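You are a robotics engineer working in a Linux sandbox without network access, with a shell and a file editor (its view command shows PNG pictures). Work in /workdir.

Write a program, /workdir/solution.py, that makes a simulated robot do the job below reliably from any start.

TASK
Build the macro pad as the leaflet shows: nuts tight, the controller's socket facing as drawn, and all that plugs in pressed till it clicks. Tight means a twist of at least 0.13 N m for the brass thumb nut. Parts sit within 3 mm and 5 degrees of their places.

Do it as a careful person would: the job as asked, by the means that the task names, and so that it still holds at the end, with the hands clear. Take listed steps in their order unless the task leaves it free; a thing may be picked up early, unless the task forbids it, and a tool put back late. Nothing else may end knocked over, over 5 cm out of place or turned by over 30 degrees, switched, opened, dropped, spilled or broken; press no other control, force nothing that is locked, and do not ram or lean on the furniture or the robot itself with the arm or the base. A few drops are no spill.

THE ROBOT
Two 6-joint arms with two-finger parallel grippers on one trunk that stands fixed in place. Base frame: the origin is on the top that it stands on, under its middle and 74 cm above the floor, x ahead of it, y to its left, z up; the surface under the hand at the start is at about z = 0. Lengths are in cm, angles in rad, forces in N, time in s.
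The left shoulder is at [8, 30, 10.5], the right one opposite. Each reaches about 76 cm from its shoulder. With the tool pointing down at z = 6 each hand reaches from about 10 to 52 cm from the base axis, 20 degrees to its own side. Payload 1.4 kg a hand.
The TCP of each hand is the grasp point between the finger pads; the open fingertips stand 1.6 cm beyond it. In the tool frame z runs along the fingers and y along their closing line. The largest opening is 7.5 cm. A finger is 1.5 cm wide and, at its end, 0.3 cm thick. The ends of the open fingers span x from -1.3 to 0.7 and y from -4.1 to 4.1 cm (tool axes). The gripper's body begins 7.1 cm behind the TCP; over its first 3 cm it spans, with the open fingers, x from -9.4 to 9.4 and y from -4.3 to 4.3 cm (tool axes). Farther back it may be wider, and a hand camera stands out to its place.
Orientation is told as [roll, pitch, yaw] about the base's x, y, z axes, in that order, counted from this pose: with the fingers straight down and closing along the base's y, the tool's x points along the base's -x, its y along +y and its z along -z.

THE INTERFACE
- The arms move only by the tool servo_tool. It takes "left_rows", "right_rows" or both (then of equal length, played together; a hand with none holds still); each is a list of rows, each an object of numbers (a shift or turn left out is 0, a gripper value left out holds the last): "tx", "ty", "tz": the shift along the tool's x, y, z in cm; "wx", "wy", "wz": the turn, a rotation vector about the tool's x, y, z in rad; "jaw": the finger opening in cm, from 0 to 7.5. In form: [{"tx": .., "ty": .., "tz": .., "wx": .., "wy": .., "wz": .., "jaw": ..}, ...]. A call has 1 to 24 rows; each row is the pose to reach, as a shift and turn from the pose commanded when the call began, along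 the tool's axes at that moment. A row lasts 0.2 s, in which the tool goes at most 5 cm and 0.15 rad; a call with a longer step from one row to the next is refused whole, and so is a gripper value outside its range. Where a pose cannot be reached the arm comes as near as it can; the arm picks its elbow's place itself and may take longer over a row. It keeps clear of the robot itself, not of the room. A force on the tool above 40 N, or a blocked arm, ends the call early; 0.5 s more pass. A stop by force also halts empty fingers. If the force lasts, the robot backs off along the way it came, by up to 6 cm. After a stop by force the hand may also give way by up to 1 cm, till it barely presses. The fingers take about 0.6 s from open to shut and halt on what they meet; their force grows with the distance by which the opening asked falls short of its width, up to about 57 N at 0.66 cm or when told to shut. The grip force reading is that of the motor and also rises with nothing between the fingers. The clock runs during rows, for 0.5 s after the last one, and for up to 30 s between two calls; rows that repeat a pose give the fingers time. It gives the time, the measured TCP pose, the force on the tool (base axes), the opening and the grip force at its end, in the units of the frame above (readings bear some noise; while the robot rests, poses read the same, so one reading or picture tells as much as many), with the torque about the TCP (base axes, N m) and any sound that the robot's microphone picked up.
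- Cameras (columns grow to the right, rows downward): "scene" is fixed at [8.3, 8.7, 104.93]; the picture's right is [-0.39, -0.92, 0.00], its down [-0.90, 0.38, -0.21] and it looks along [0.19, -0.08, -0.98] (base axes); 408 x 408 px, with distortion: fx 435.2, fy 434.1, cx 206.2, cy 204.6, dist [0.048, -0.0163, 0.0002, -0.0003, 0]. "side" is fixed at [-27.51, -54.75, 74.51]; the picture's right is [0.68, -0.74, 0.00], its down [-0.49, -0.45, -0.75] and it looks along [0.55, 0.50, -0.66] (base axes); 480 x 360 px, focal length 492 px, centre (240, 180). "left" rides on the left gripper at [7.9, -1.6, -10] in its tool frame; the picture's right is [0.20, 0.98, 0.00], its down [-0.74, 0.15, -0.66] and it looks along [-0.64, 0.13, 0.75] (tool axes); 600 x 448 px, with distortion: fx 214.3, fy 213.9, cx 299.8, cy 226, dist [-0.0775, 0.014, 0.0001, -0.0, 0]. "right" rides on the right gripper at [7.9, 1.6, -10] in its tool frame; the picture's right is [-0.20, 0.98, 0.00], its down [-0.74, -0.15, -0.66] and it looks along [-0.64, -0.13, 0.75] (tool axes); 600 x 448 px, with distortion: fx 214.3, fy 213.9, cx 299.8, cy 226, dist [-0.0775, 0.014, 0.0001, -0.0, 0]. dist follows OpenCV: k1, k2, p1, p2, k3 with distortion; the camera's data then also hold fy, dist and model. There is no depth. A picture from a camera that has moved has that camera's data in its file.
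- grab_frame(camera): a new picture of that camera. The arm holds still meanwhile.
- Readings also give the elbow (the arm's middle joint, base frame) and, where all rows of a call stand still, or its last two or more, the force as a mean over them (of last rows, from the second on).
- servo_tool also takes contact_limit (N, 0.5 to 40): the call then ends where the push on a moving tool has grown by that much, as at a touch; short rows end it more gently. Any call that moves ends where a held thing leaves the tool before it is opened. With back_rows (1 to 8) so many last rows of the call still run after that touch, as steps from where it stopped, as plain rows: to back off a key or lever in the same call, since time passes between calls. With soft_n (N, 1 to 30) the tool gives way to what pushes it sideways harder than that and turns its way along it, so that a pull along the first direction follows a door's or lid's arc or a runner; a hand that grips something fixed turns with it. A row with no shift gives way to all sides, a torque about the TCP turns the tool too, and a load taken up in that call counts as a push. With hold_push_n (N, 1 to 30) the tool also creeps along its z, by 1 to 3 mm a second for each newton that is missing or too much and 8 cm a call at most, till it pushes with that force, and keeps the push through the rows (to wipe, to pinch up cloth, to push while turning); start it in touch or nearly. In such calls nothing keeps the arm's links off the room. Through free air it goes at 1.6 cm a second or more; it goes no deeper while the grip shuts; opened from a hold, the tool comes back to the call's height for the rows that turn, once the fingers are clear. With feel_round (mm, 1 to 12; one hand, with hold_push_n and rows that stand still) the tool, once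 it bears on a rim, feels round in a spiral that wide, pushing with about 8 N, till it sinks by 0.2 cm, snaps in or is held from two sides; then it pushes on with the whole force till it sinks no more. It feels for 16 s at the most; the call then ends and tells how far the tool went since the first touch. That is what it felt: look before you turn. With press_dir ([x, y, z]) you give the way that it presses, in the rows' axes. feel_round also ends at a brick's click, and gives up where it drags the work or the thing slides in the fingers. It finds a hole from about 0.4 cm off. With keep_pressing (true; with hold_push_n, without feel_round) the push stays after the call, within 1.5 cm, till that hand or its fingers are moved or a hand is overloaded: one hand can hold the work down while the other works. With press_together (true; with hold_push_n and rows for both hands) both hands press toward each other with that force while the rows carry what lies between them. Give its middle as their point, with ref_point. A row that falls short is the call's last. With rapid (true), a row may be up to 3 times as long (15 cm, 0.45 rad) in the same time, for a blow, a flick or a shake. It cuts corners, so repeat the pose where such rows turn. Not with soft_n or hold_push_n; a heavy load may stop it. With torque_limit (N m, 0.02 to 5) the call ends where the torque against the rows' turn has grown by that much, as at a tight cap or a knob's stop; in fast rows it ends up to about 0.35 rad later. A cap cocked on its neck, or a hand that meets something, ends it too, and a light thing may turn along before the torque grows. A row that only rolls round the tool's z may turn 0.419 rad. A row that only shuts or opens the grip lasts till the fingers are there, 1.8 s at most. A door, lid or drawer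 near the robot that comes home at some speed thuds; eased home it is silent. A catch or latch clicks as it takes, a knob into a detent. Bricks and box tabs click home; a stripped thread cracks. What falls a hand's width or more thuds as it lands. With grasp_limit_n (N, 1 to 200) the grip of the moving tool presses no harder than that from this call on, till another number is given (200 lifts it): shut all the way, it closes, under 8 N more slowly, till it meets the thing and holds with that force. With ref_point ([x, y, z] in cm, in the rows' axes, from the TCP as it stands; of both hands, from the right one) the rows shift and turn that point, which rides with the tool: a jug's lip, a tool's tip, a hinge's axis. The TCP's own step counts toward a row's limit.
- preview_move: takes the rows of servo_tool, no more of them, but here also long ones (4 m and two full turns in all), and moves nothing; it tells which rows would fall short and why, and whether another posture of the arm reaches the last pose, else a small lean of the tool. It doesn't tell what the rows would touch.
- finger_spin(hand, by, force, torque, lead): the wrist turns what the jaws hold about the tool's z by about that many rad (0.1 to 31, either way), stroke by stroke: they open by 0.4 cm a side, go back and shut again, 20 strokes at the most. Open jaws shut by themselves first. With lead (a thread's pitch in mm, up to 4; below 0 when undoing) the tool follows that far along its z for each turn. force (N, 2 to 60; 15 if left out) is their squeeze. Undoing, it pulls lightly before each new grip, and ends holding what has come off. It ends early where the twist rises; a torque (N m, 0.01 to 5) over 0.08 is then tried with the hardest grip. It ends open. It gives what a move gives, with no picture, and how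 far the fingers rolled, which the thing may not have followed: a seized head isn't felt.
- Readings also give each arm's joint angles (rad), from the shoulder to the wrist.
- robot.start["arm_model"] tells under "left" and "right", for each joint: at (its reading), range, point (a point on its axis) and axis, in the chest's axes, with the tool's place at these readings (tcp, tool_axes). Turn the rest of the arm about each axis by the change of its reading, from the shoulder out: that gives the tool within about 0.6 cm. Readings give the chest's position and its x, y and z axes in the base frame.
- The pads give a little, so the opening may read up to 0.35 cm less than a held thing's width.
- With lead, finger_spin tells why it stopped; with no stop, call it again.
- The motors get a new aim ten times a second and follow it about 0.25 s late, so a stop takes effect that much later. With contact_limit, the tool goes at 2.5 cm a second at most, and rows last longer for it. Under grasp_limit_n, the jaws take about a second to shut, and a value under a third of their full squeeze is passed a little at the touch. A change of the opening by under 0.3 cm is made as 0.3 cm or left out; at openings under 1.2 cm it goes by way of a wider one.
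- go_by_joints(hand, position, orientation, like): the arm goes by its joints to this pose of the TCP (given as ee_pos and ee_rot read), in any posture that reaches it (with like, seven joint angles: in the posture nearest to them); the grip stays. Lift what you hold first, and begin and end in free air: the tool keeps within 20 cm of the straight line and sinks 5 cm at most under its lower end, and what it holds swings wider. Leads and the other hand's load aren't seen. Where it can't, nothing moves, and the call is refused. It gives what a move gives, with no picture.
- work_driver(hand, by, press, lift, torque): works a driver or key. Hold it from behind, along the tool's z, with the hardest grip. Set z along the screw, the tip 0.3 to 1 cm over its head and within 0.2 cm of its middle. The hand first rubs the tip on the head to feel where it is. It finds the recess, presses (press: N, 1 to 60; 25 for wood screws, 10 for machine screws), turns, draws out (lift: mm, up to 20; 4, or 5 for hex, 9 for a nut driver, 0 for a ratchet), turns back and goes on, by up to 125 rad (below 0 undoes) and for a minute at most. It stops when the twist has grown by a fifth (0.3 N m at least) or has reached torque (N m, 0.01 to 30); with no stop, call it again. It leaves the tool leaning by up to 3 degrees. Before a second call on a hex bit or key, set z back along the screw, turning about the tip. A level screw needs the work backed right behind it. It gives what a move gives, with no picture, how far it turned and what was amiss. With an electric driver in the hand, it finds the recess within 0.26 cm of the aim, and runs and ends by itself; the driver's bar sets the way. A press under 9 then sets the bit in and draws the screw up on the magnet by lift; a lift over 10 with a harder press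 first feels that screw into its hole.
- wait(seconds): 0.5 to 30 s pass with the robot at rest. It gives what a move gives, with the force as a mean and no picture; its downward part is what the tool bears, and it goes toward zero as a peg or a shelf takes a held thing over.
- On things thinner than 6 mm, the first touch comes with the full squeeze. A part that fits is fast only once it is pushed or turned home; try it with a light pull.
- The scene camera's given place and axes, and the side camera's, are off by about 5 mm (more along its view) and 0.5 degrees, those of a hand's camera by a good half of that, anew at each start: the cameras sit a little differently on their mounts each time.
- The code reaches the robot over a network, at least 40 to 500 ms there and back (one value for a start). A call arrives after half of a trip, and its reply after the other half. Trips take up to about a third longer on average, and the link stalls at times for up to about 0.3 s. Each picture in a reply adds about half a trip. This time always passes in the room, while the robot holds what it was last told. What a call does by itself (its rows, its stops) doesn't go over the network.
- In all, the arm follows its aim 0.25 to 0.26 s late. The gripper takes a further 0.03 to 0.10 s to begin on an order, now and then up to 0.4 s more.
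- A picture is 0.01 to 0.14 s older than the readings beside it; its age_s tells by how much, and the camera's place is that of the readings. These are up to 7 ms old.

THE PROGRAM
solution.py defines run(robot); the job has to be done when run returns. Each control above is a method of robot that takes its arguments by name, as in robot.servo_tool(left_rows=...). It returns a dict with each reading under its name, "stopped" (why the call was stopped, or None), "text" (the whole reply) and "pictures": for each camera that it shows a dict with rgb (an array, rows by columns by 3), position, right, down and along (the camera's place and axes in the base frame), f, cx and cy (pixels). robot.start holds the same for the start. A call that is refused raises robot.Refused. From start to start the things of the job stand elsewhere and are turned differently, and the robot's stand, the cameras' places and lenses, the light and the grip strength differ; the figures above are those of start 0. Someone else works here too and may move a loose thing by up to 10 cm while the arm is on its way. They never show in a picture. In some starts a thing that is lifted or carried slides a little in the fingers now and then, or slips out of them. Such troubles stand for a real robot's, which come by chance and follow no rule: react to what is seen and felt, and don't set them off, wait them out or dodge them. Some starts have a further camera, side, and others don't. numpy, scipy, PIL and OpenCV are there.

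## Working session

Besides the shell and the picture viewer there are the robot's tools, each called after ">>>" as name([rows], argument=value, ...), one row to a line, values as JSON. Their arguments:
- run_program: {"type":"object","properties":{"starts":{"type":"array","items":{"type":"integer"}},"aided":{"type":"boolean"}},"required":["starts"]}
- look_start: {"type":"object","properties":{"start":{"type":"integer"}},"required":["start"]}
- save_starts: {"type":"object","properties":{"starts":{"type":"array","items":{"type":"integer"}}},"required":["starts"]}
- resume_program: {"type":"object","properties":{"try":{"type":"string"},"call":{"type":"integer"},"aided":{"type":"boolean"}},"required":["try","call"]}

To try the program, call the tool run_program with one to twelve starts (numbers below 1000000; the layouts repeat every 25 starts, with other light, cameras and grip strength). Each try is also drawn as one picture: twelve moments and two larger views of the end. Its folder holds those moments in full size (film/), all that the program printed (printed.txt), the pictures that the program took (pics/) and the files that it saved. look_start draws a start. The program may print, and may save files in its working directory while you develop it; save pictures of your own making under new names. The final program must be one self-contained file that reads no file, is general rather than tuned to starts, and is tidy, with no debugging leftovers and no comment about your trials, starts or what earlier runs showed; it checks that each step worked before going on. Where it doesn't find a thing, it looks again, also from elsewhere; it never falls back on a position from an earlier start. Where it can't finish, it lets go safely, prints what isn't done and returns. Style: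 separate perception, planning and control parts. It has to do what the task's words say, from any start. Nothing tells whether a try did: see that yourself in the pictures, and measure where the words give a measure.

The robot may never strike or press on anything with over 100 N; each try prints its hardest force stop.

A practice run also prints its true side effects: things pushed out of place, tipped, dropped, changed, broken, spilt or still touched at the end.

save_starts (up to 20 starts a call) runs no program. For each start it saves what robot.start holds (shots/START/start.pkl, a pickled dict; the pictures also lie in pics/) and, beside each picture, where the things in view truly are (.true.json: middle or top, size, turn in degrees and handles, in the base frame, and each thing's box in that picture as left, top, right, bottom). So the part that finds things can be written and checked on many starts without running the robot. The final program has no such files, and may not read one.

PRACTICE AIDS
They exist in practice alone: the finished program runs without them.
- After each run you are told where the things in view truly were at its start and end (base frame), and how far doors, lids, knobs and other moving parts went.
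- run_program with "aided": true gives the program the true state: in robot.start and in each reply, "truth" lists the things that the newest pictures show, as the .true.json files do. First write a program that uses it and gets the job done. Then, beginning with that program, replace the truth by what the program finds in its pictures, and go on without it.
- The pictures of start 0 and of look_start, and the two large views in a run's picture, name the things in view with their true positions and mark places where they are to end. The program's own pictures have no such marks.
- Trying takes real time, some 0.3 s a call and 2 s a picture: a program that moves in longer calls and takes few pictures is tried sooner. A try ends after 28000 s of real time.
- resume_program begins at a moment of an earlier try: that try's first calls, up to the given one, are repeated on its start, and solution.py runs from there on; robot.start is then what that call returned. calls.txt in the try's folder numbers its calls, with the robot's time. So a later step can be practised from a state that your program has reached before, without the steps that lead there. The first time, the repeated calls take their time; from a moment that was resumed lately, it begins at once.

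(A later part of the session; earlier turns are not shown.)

```bash
cd /workdir && cat src/40_scene.py; cat mkdev.sh mkexp.sh; cat devtail.py 2>/dev/null | head -150
```

```text
# ================================================================ perception: the whole table

ON_PAD = np.array([0.2, 0.2, 0.05, 0.003, 0.003, 0.01])      # how far the pad may be from where it was last seen


def table_end(views):
    """The y at which the table ends on the right, as far as the right hand has seen it."""
    grid = Grid(1.0, (0, 48), (-110, -28))
    rgb, worth = mosaic([view for view in views if view.body.side == "right"], grid, 0.0)
    seen = worth > 0.8
    share = (table_like(tones(rgb)) & seen).sum(0) / np.maximum(seen.sum(0), 8)
    bare = np.convolve(share, np.ones(3) / 3, "same") < 0.15
    return float(grid.y[0, np.nonzero(bare[:-1])[0].max(initial=0)] + 2)


def lies_at(frame, place):
    """Whether a plate seen at this pose lies flat at that place."""
    gap = twist_of(inverse(place) @ frame)
    return norm(gap[:2]) < 0.4 and gap[2] < 0.3 and norm(gap[3:]) < 0.04


class Scene:
    """All that the views have told about the table."""

    def __init__(self, bodies):
        self.atlas = Atlas(bodies)
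        self.views = []              # those that tell where the table is bare
        self.marks = {}              # plate: Landmark, for the plates that lie open to view
        self.finds = []              # what looks like loose small parts
        self.last_seen = {}          # thing: pose, for things that are lost
        self.refuted = collections.defaultdict(list)      # plate: poses at which a close look did not show it
        self.top = None              # the pad's highest layer so far
        self.pad_in_top = None       # the pad's frame, whose origin is the middle of its foot, in that layer's
        self.table_end = -40.0       # y of the table's right edge; other furniture stands beyond it
        self.kit_end = 40.0          # y beyond which things belong to another job
        self.leaflets = np.array([(47.0, y) for y in range(-100, 60, 2)])      # points along the leaflets' feet

    @property
    def pad(self):
        return levelled(self.marks[self.top].frame @ self.pad_in_top, 0)

    def in_kit(self, x, y, slack=0.0):
        return (x > -3) & (x < 62) & (y > self.table_end) & (y < self.kit_end + slack)

    def calibrate(self, views):
        """Finds the arms' errors and the plates in the views of a first survey."""
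        self.views, self.atlas.views = list(views), list(views)
        for body in self.atlas.bodies:
            body.mount = shifted(*camera_shift([view for view in views if view.body is body])) @ body.mount
        for view in views:
            view.update()
            view.mask_robot()
        self.atlas.settle_ties(tie_points(views))
        self.table_end = table_end(views)
        for _ in range(2):
            for plate in (TOP_FRAME, SWITCH_PLATE, BOARD, SPACER, CORK, BASE):
                if plate not in self.marks or not self.marks[plate].sightings:
                    self.marks.pop(plate, None)
                    self.find_plate(plate, views)
                if plate is TOP_FRAME and plate in self.marks:
                    self.kit_end = self.marks[plate].frame[1, 3] + 14
            for plate, mark in self.marks.items():
                sightings = [Sighting(view, plate, mark.frame, 0.3) for view in best_views(views, mark.frame, 12)]
                mark.sightings = [sighting for sighting in sightings if sighting.good]
            self.atlas.settle(4)
        self.take_stock(views)

    def take_stock(self, views):
        """Finds the small parts and the leaflets in the views of a whole survey."""
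        self.views, self.finds = list(views), []
        self.find_parts(PARTS, views)
        grid = Grid(1.0, (43, 64), (self.table_end + 2, 50))
        points = grid.points(0.3)
        blocked = (~self.vacant(points) & (self.heights(points, 1.0) == 0)).astype(np.uint8)
        blocked = cv2.morphologyEx(blocked, cv2.MORPH_CLOSE, np.ones((3, 3)))
        blocked = cv2.morphologyEx(blocked, cv2.MORPH_OPEN, np.ones((9, 15)))
        blocked[-1] = 1
        self.leaflets = np.c_[grid.x[blocked.argmax(0), 0] - 1.0, grid.y[0]]

    def find_plate(self, plate, views, slack=0.0):
        known = [(other, mark.frame) for other, mark in self.marks.items()]
        frame = find_plate(views, plate, lambda x, y: self.in_kit(x, y, slack) & (x < 54), known, self.refuted[plate],
                           plate in self.last_seen)
        if frame is not None:
            self.note(plate, turned_like(plate, frame, self.last_seen[plate]) if plate in self.last_seen else frame)

    def find_parts(self, parts, views, near=None):
        def allowed(x, y):
            return self.in_kit(x, y) if near is None else self.in_kit(x, y, 10) & (np.hypot(x - near[0, 3], y - near[1, 3]) < 14)

        for view in views:
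            self.mask_pad(view)
        fresh = find_parts(views, sorted({part.shades[0] for part in parts} | ({"black"} if DISPLAY in parts else set())), allowed)
        self.finds = fresh + [old for old in self.finds if all(distance(old.frame, new.frame) > 1.4 for new in fresh)]

    def search(self, thing, views, near):
        """Looks for a lost thing in these views, near a place or everywhere."""
        if thing in LAYERS:
            self.find_plate(thing, views, 10.0)
        else:
            self.find_parts((thing,), views, near)

    def note(self, plate, frame):
        """Takes a plate as a landmark from now on."""
        heights = (plate.thickness,) if plate is BASE else (plate.thickness, STICK_TOP + plate.thickness)
        self.marks[plate] = Landmark(frame, (LAYER_TOP[plate],) if plate is self.top else heights)
        self.atlas.landmarks.append(self.marks[plate])

    def note_top(self, plate, frame, pad):
        """Takes a plate as the pad's highest layer."""
        self.marks.pop(self.top, None)
        self.top, self.pad_in_top = plate, inverse(levelled(frame, LAYER_TOP[plate])) @ pad
        self.note(plate, frame)

    def note_laid(self, plate, frame, pad, view):
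        """Takes a plate as the pad's highest layer if the view shows it at this pose; False if it does not."""
        sighting = Sighting(view, plate, frame, 0.3)
        if not sighting.good or not lies_at(sighting.frame, frame):
            return False
        seen = levelled(sighting.frame, frame[2, 3])
        self.note_top(plate, seen, blend(pad, seen @ inverse(frame) @ pad, 0.5))
        return True

    def expect(self, thing, frame):
        """Notes that a thing has been put at this pose."""
        if thing in LAYERS:
            self.note(thing, frame)
        else:
            self.finds.append(Find(thing, 1.0, frame))

    def lose(self, thing, frame):
        """Forgets that a thing is at this pose."""
        self.last_seen[thing] = frame
        self.marks.pop(thing, None)
        self.finds = [find for find in self.finds if find.part is not thing or distance(find.frame, frame) > 1.4]

    def whereabouts(self, thing):
        """A thing's pose; None if it is not known."""
        if thing in LAYERS:
            return self.marks[thing].frame if thing in self.marks else None
        finds = [find for find in self.finds if find.part is thing]
        return max(finds, key=lambda find: find.score).frame if finds else None

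    def confirm(self, thing, frame, view):
        """A thing's pose as a close view shows it; None if it is not where it was thought to be."""
        if thing in LAYERS:
            sighting = Sighting(view, thing, frame, 0.3)
            if sighting.good and (thing.turns > 1 or facing([view], thing, sighting.frame) > -0.15):
                return sighting.frame
            self.refuted[thing].append(frame)
            self.lose(thing, frame)
            return None
        self.lose(thing, frame)
        self.find_parts((thing,), [view], frame)
        near = [turned_like(thing, find.frame, frame) for find in self.finds if find.part is thing]
        return next((seen for seen in near if norm(twist_of(inverse(frame) @ seen) * [1, 1, 1, 4, 4, 4]) < 1.0), None)

    def add(self, view):
        """Takes in a new view."""
        self.views.append(view)
        self.atlas.views.append(view)
        for plate, mark in self.marks.items():
            if best_views([view], mark.frame, 1):
                sighting = Sighting(view, plate, mark.frame, 0.2)
                if sighting.good:
                    mark.sightings.append(sighting)
        self.atlas.settle(1)
        for old in self.atlas.views[-20:-1]:
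            old.forget()
        for old in self.atlas.views[:-20]:
            old.retire()

    def pad_in(self, view):
        """The pad's frame as a view shows it, and whether it shows that well; None if the pad is not where it was."""
        frame = self.marks[self.top].frame
        fit = Fit([view], self.top, frame, ON_PAD, (6, 4, 3, 2, 2))
        if fit.refuted:
            self.lose(self.top, frame)
            return None, False
        if fit.good and norm(twist_of(inverse(frame) @ fit.frame) * [1, 1, 0, 0, 0, 8]) > 0.3:
            self.note(self.top, fit.frame)
        return levelled(fit.frame, fit.frame[2, 3]) @ self.pad_in_top, fit.good

    def mask_pad(self, view):
        if self.top in self.marks:
            view.mask_solid(carry(self.pad, np.vstack([slab(HALF_LENGTH + 0.2, HALF_WIDTH + 0.2, 0, LAYER_TOP[self.top]),
                                                       slab(POST_U + 1, 1.5, PAD_TOP)])))

    def things(self):
        """Each thing whose pose is known, with that pose."""
        best = {part: sorted((find for find in self.finds if find.part is part), key=lambda find: -find.score) for part in PARTS}
        return ([(plate, mark.frame) for plate, mark in self.marks.items()]
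                + [(part, find.frame) for part, finds in best.items() for find in finds[:2 if part is NUT else 1]])

    def heights(self, points, margin, but=()):
        """How high the known things, but for these, reach within a margin of these points."""
        tops = np.zeros(points.shape[:-1])
        for thing, frame in self.things():
            if thing not in but:
                inside, above = over(thing, frame, points, margin)
                if inside.any():
                    tops = np.maximum(tops, inside * (self._pad_heights(points, margin) if thing is self.top else
                                                      points[..., 2] - above + thing.relief(carry(inverse(frame), points), margin)))
        return tops

    def _pad_heights(self, points, margin):
        local = carry(inverse(self.pad), points)
        tops = [LAYER_TOP[plate] + plate.relief(local, margin) for plate in LAYERS[:LAYERS.index(self.top) + 1]]
        return np.max(tops + [PAD_TOP * (np.abs(local[..., 1]) < 1.8 + margin) * (self.top is TOP_FRAME)], 0)

    def lying_on(self, plate):
        """The loose plate that lies on this one, if there is any."""
        points = carry(self.marks[plate].frame, [(u, v, 0) for u in np.linspace(-9.8, 9.8, 21) for v in (-2.6, 0, 2.6)])
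        for other, mark in self.marks.items():
            inside, above = over(other, mark.frame, points, 0.0)
            if other not in (plate, self.top) and inside.any() and np.median(above[inside]) < 0:
                return other
        return None

    def vacant(self, points):
        """Whether some view sees bare table through each of these points."""
        return np.any([view.ground_at(points) == BARE for view in self.views], 0)

    def occupied(self, points, thing, frame):
        """Whether some view sees something through each of these points that is not this thing."""
        seen = np.zeros(points.shape[:-1], bool)
        levels = np.linspace(0, frame[2, 3] + thing.relief(np.zeros(3), 20.0), 4)
        for view in self.views:
            eye = view.camera[:3, 3]
            own = [over(thing, frame, eye + (points - eye) * (level - eye[2]) / (points[..., 2:] - eye[2]), 0.3)[0] for level in levels]
            seen |= (view.ground_at(points) == TAKEN) & ~np.any(own, 0)
        return seen


#!/bin/bash
# ./mkdev.sh "limit=600, stop_on_trouble=True"
cd /workdir; ./build.sh || exit 1; d=/workdir/snap/$(date +%H%M%S); mkdir -p $d
(cat lib.py; sed "s|^#OPTIONS|OPT.update($1)|" devtail.py) > $d/prog.py
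echo "import sys; sys.path.insert(0,'$d')
from prog import run" > solution.py; rm -f tmp/stop; cd tmp; python3 -c "import sys; sys.path.insert(0,'..'); import solution"
#!/bin/bash
# ./mkexp.sh < code  (code defines run(robot), with all of prog's names)
cd /workdir; ./build.sh || exit 1; d=/workdir/snap/$(date +%H%M%S); mkdir -p $d
(cat lib.py devtail.py; cat) > $d/prog.py
echo "import sys; sys.path.insert(0,'$d')
from prog import run" > solution.py; rm -f tmp/stop; cd tmp; python3 -c "import sys; sys.path.insert(0,'..'); import solution"

# ------------------------------------------------ development wrappers (not part of the final program)
import pickle, time, traceback, os, json, gzip, copy
np.set_printoptions(suppress=True, linewidth=200, precision=2, floatmode='maxprec')
OPT = dict(limit=1e9, stop_on_trouble=False, last_step=None, resume=None)
#OPTIONS
class D: t0 = time.time(); t = 0; calls = 0; truth = []; reply = {}; log = open('log.txt', 'w', buffering=1); step = 0; B = None; recs = open('recs.pkl', 'wb')
class Enough(BaseException): pass
def P(*a): print(f"{D.t:6.1f} c{D.calls}", *a, file=D.log)
def deg(t): return t * [1, 1, 1, 57.3, 57.3, 57.3]
def show(f): return f"{f[:3,3]} y{np.degrees(yaw_of(f)):.0f} t{np.degrees(tilt_of(f)):.1f}"
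TN = {'base': 'macro pad base', 'circuit board': 'green circuit board', 'spacer': 'white spacer', 'switch plate': 'macro pad switch plate', 'top frame': 'orange top frame', 'controller': 'blue controller board'}
def true_of(thing, near):
    n = TN.get(thing.name, thing.name.replace(' switch', ' key switch'))
    c = [t for t in D.truth if n in t['name']]
    if not c: return 'true ?'
    t = min(c, key=lambda t: norm(np.array(t['centre']) - near[:3, 3]))
    mid = (thing.corners[:, 2].min() * (thing in LAYERS) + max(thing.relief(np.zeros(3), 20), 1.5 * ('switch' in thing.name and thing not in LAYERS), 1.2 * (thing is CONTROLLER))) / 2
    d = np.array(t['centre']) - carry(near, [0, 0, mid])
    return f"true-bel {d} dy{wrapped(t['yaw'] - np.degrees(yaw_of(near)), 360 / (thing.turns or 3600)):.0f} tilt{t['tilt']}"
NAMED = {t.name: t for t in LAYERS + PARTS}
class Pk(pickle.Pickler):
    def persistent_id(self, o):
        if isinstance(o, (Plate, Part)): return o.name
        if isinstance(o, Spy): return 'robot'
    def reducer_override(self, o):
        if isinstance(o, View):
            d = {k: v for k, v in vars(o).items() if k not in ('rgb', 'tones', 'clearance')}
            if 'raw' in d and all(o is not v for v in D.B.scene.views[-1:]): d['ground'] = o.ground; d.pop('raw'); d.pop('free')
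            return View.__new__, (View,), d
        return NotImplemented
def checkpoint(name):
    with gzip.open(name + '.pkl.gz', 'wb', 1) as f: Pk(f).dump(D.B)
def load_checkpoint(path, robot):
    class U(pickle.Unpickler):
        def persistent_load(self, k): return robot if k == 'robot' else NAMED[k]
        def find_class(self, m, n): return globals()[n] if n.split('.')[0] in globals() and isinstance(globals().get(n), type) else super().find_class(m, n)
    return U(gzip.open(path)).load()
class Spy:
    def __init__(s, r): s.r, s.start, s.Refused = r, r.start, r.Refused
    def __getattr__(s, name):
        def call(**k):
            if time.time() - D.t0 > OPT['limit'] or os.path.exists('/workdir/tmp/stop'): raise Enough()
            r = getattr(s.r, name)(**k); D.calls += 1; D.t = r.get('t', D.t); D.truth = r.get('truth') or D.truth
            if name != 'grab_frame':
                D.reply = r; x = [l for l in r['text'].split('\n') if l and not l.startswith(('left_', 'right_', 'left joints', 'right joints', 'chest', 't:', 'stops so far'))]
                if x: P('   !', x)
            return r
        return call
def wrap(owner, name):
    def deco(f):
        old = owner[name] if isinstance(owner, dict) else getattr(owner, name)
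        new = lambda *a, **k: f(old, *a, **k)
        owner.__setitem__(name, new) if isinstance(owner, dict) else setattr(owner, name, new)
    return deco
G = globals()
def feel(arm): return f"w{arm.opening} gf{D.reply.get(arm.side+'_finger_force')} F{D.reply.get(arm.side+'_contact_force')}"
@wrap(Trouble, '__init__')
def _(old, self, *a):
    old(self, *a); P('TROUBLE', *a, [f.name for f in traceback.extract_stack() if f.name not in ('_', '<lambda>', 'run')][-5:])
    for arm in D.B.handler.arms:
        if arm.thing: P('   held', show(arm.hand @ arm.held), true_of(arm.thing, arm.hand @ arm.held), feel(arm))
        elif arm.grasp: P('   fingers', show(arm.hand), feel(arm))
    if OPT['stop_on_trouble']: raise Enough()
@wrap(Arm, 'look')
def _(old, arm):
    v = old(arm); S = D.B.scene
    pickle.dump(dict(call=D.calls, side=arm.side, reading=arm.reading, opening=arm.opening, errors=arm.body.errors.copy(), mount=arm.body.mount, balls=v.robot_balls, table=v.table,
                     thing=arm.thing and arm.thing.name, held=arm.held, top=S.top and S.top.name, pad=S.pad if S.top in S.marks else None, truth=D.truth, step=D.step,
                     where=[f.name for f in traceback.extract_stack() if f.name not in ('_', '<lambda>', 'look')][-1]), D.recs); D.recs.flush()
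    return v
@wrap(Handler, 'tour')
def _(old, *a, **k):
    v = old(*a, **k); P('tour', len(v), 'views'); return v
@wrap(Scene, 'take_stock')
def _(old, S, views):
    old(S, views); P('table', S.table_end, round(S.kit_end), 'leaflet', S.leaflets[S.leaflets[:, 1] < S.kit_end, 0].min())
    P('plates', *[f"{p.name[:4]} {show(m.frame)} n{len(m.sightings)};" for p, m in S.marks.items()])
    P('finds', *[f"{f.part.name} {f.score:.2f} {f.frame[:2,3].round(0)};" for f in S.finds])
@wrap(Scene, 'search')
def _(old, S, thing, views, near):
    old(S, thing, views, near); f = S.whereabouts(thing); P('search', thing.name, len(views), 'views:', None if f is None else show(f) + ' ' + true_of(thing, f))
@wrap(Scene, 'confirm')
def _(old, S, thing, frame, view):
    f = old(S, thing, frame, view)
    P('  confirm', 'NO ' + true_of(thing, frame) if f is None else f"{deg(twist_of(inverse(frame) @ f))} {true_of(thing, f)}", [round(x.score, 2) for x in S.finds if x.part is thing]); return f
@wrap(Handler, 'take')
def _(old, H, thing, frame, m):
    g = m.grasp; P('take', thing.name, show(frame), m.body.side, f"cost {m.cost:.1f} yaw {np.degrees(g.yaw):.0f} at {g.hand[:3,3]} pitch {np.degrees(math.acos(min(-g.hand[2,2],1))):.0f} fit={g.fitting} touch={g.touching}")
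    arm = old(H, thing, frame, m)
    if arm: P('  taken', feel(arm), 'held', deg(twist_of(g.hand @ arm.held)), true_of(thing, arm.hand @ arm.held))
    return arm
@wrap(Handler, 'put_down')
def _(old, H, arm, place):
    t = arm.thing; P('put', t.name, show(place)); old(H, arm, place); f = H.scene.marks[t].frame if t in LAYERS else H.scene.finds[-1].frame; P('  put', show(f), true_of(t, f))
@wrap(Fit, '__init__')
def _(old, f, *a):
    old(f, *a); D.fit = f
@wrap(G, 'in_hand')
def _(old, view, thing, guess):
    r = old(view, thing, guess); f = D.fit; P('  in hand', 'ok' if r is not None else 'NO', f"{f.agreeing}/{f.shown}", deg(twist_of(view.hand) * 0 + np.r_[view.hand[:3, :3].T @ (f.frame - guess)[:3, 3], view.hand[:3, :3].T @ turn_vector(f.frame @ inverse(guess))]), true_of(thing, guess if r is None else r)); return r
@wrap(Scene, 'pad_in')
def _(old, S, view):
    was = S.pad; r = old(S, view); f = D.fit; P('  pad', f"{f.agreeing}/{f.shown} good={f.good}", 'NO' if r[0] is None else deg(twist_of(inverse(was) @ r[0]))[[0, 1, 2, 5]]); return r
@wrap(Scene, 'note_laid')
def _(old, S, plate, frame, pad, view):
    r = old(S, plate, frame, pad, view); f = D.fit; P('  laid', r, f"{f.agreeing}/{f.shown}", deg(twist_of(inverse(frame) @ f.frame)), true_of(plate, frame)); return r
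@wrap(Builder, 'thread')
def _(old, B, arm, target, across):
    r = old(B, arm, target, across); P('  thread', r is not None, across, deg(twist_of(inverse(B.scene.pad @ target) @ arm.hand @ arm.held)), feel(arm)); return r
@wrap(Fitter, 'touch_rim')
def _(old, F, across):
    h = F.arm.held; old(F, across); P('  rim', F.offset(), 'held moved', (F.arm.held - h)[:3, 3], feel(F.arm), true_of(F.seat.part, F.arm.hand @ F.arm.held), f"yaw {np.degrees(wrapped(hand_yaw(F.arm.hand) - yaw_of(F.pad))):.0f}")
@wrap(Fitter, 'seek')
def _(old, F, search, hops):
    D.hops = []; D.F = F; r = old(F, search, hops); D.F = None; P('  seek', r, len(D.hops), *D.hops); return r
@wrap(Arm, 'nudge')
def _(old, arm, s):
    old(arm, s)
    if getattr(D, 'F', None): D.hops.append(D.F.offset())
    elif arm.thing in LAYERS and len(s) > 20: P('  wiggle', deg(twist_of(inverse(D.B.scene.pad @ shifted(z=POST_TOP + arm.thing.thickness)) @ arm.hand @ arm.held)), feel(arm))
@wrap(Handler, 'close_on')
def _(old, H, arm, thing, frame, grasp):
    r = old(H, arm, thing, frame, grasp)
    if thing is CONTROLLER: P('  closed', feel(arm), deg(twist_of(inverse(frame @ grasp.hand) @ arm.hand)))
    return r
@wrap(Fitter, 'press_home')
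def _(old, F):
    r = old(F); P('  home', r, F.offset(), feel(F.arm), true_of(F.seat.part, F.arm.hand @ F.arm.held)); return r
@wrap(Arm, 'twirl')
def _(old, arm, place, yaw, jaw, step, **k):
    y = hand_yaw(arm.hand); r = old(arm, place, yaw, jaw, step, **k)
    if k != {'rapid': True}:
        n = sorted((t for t in D.truth if 'nut' in t['name']), key=lambda t: norm(np.array(t['centre']) - place))[:1]
        P('  twirl', r, k.get('torque_limit'), f"{wrapped(hand_yaw(arm.hand) - y):.2f}", arm.hand[:3, 3] - place, feel(arm), 'Tz', D.reply[arm.side + '_torque'][2], [(t['centre'][2], t['yaw']) for t in n])
    return r
def run(robot):
    spy = Spy(robot); first = 0
    try:
        if OPT['resume']:
            D.B = B = load_checkpoint(OPT['resume'], spy); first = int(OPT['resume'].split('step')[-1][:2]); r = spy.wait(seconds=.5)
            for arm in B.handler.arms: arm._note(r)
        else: D.B = B = Builder(spy)
        for D.step, (name, step, args) in list(enumerate(B.steps()))[first:]:
            P(f"===== {D.step} {name} (real {time.time() - D.t0:.0f} s, cpu {time.process_time():.0f})")
            if D.step in OPT.get('skip', ()): continue
            if D.step: checkpoint(f'step{D.step:02}')
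            if B.attempt(step, args): 
                P('GAVE UP'); print('gave up', name)
                if D.step < 8 or not OPT.get('go_on'): break
```

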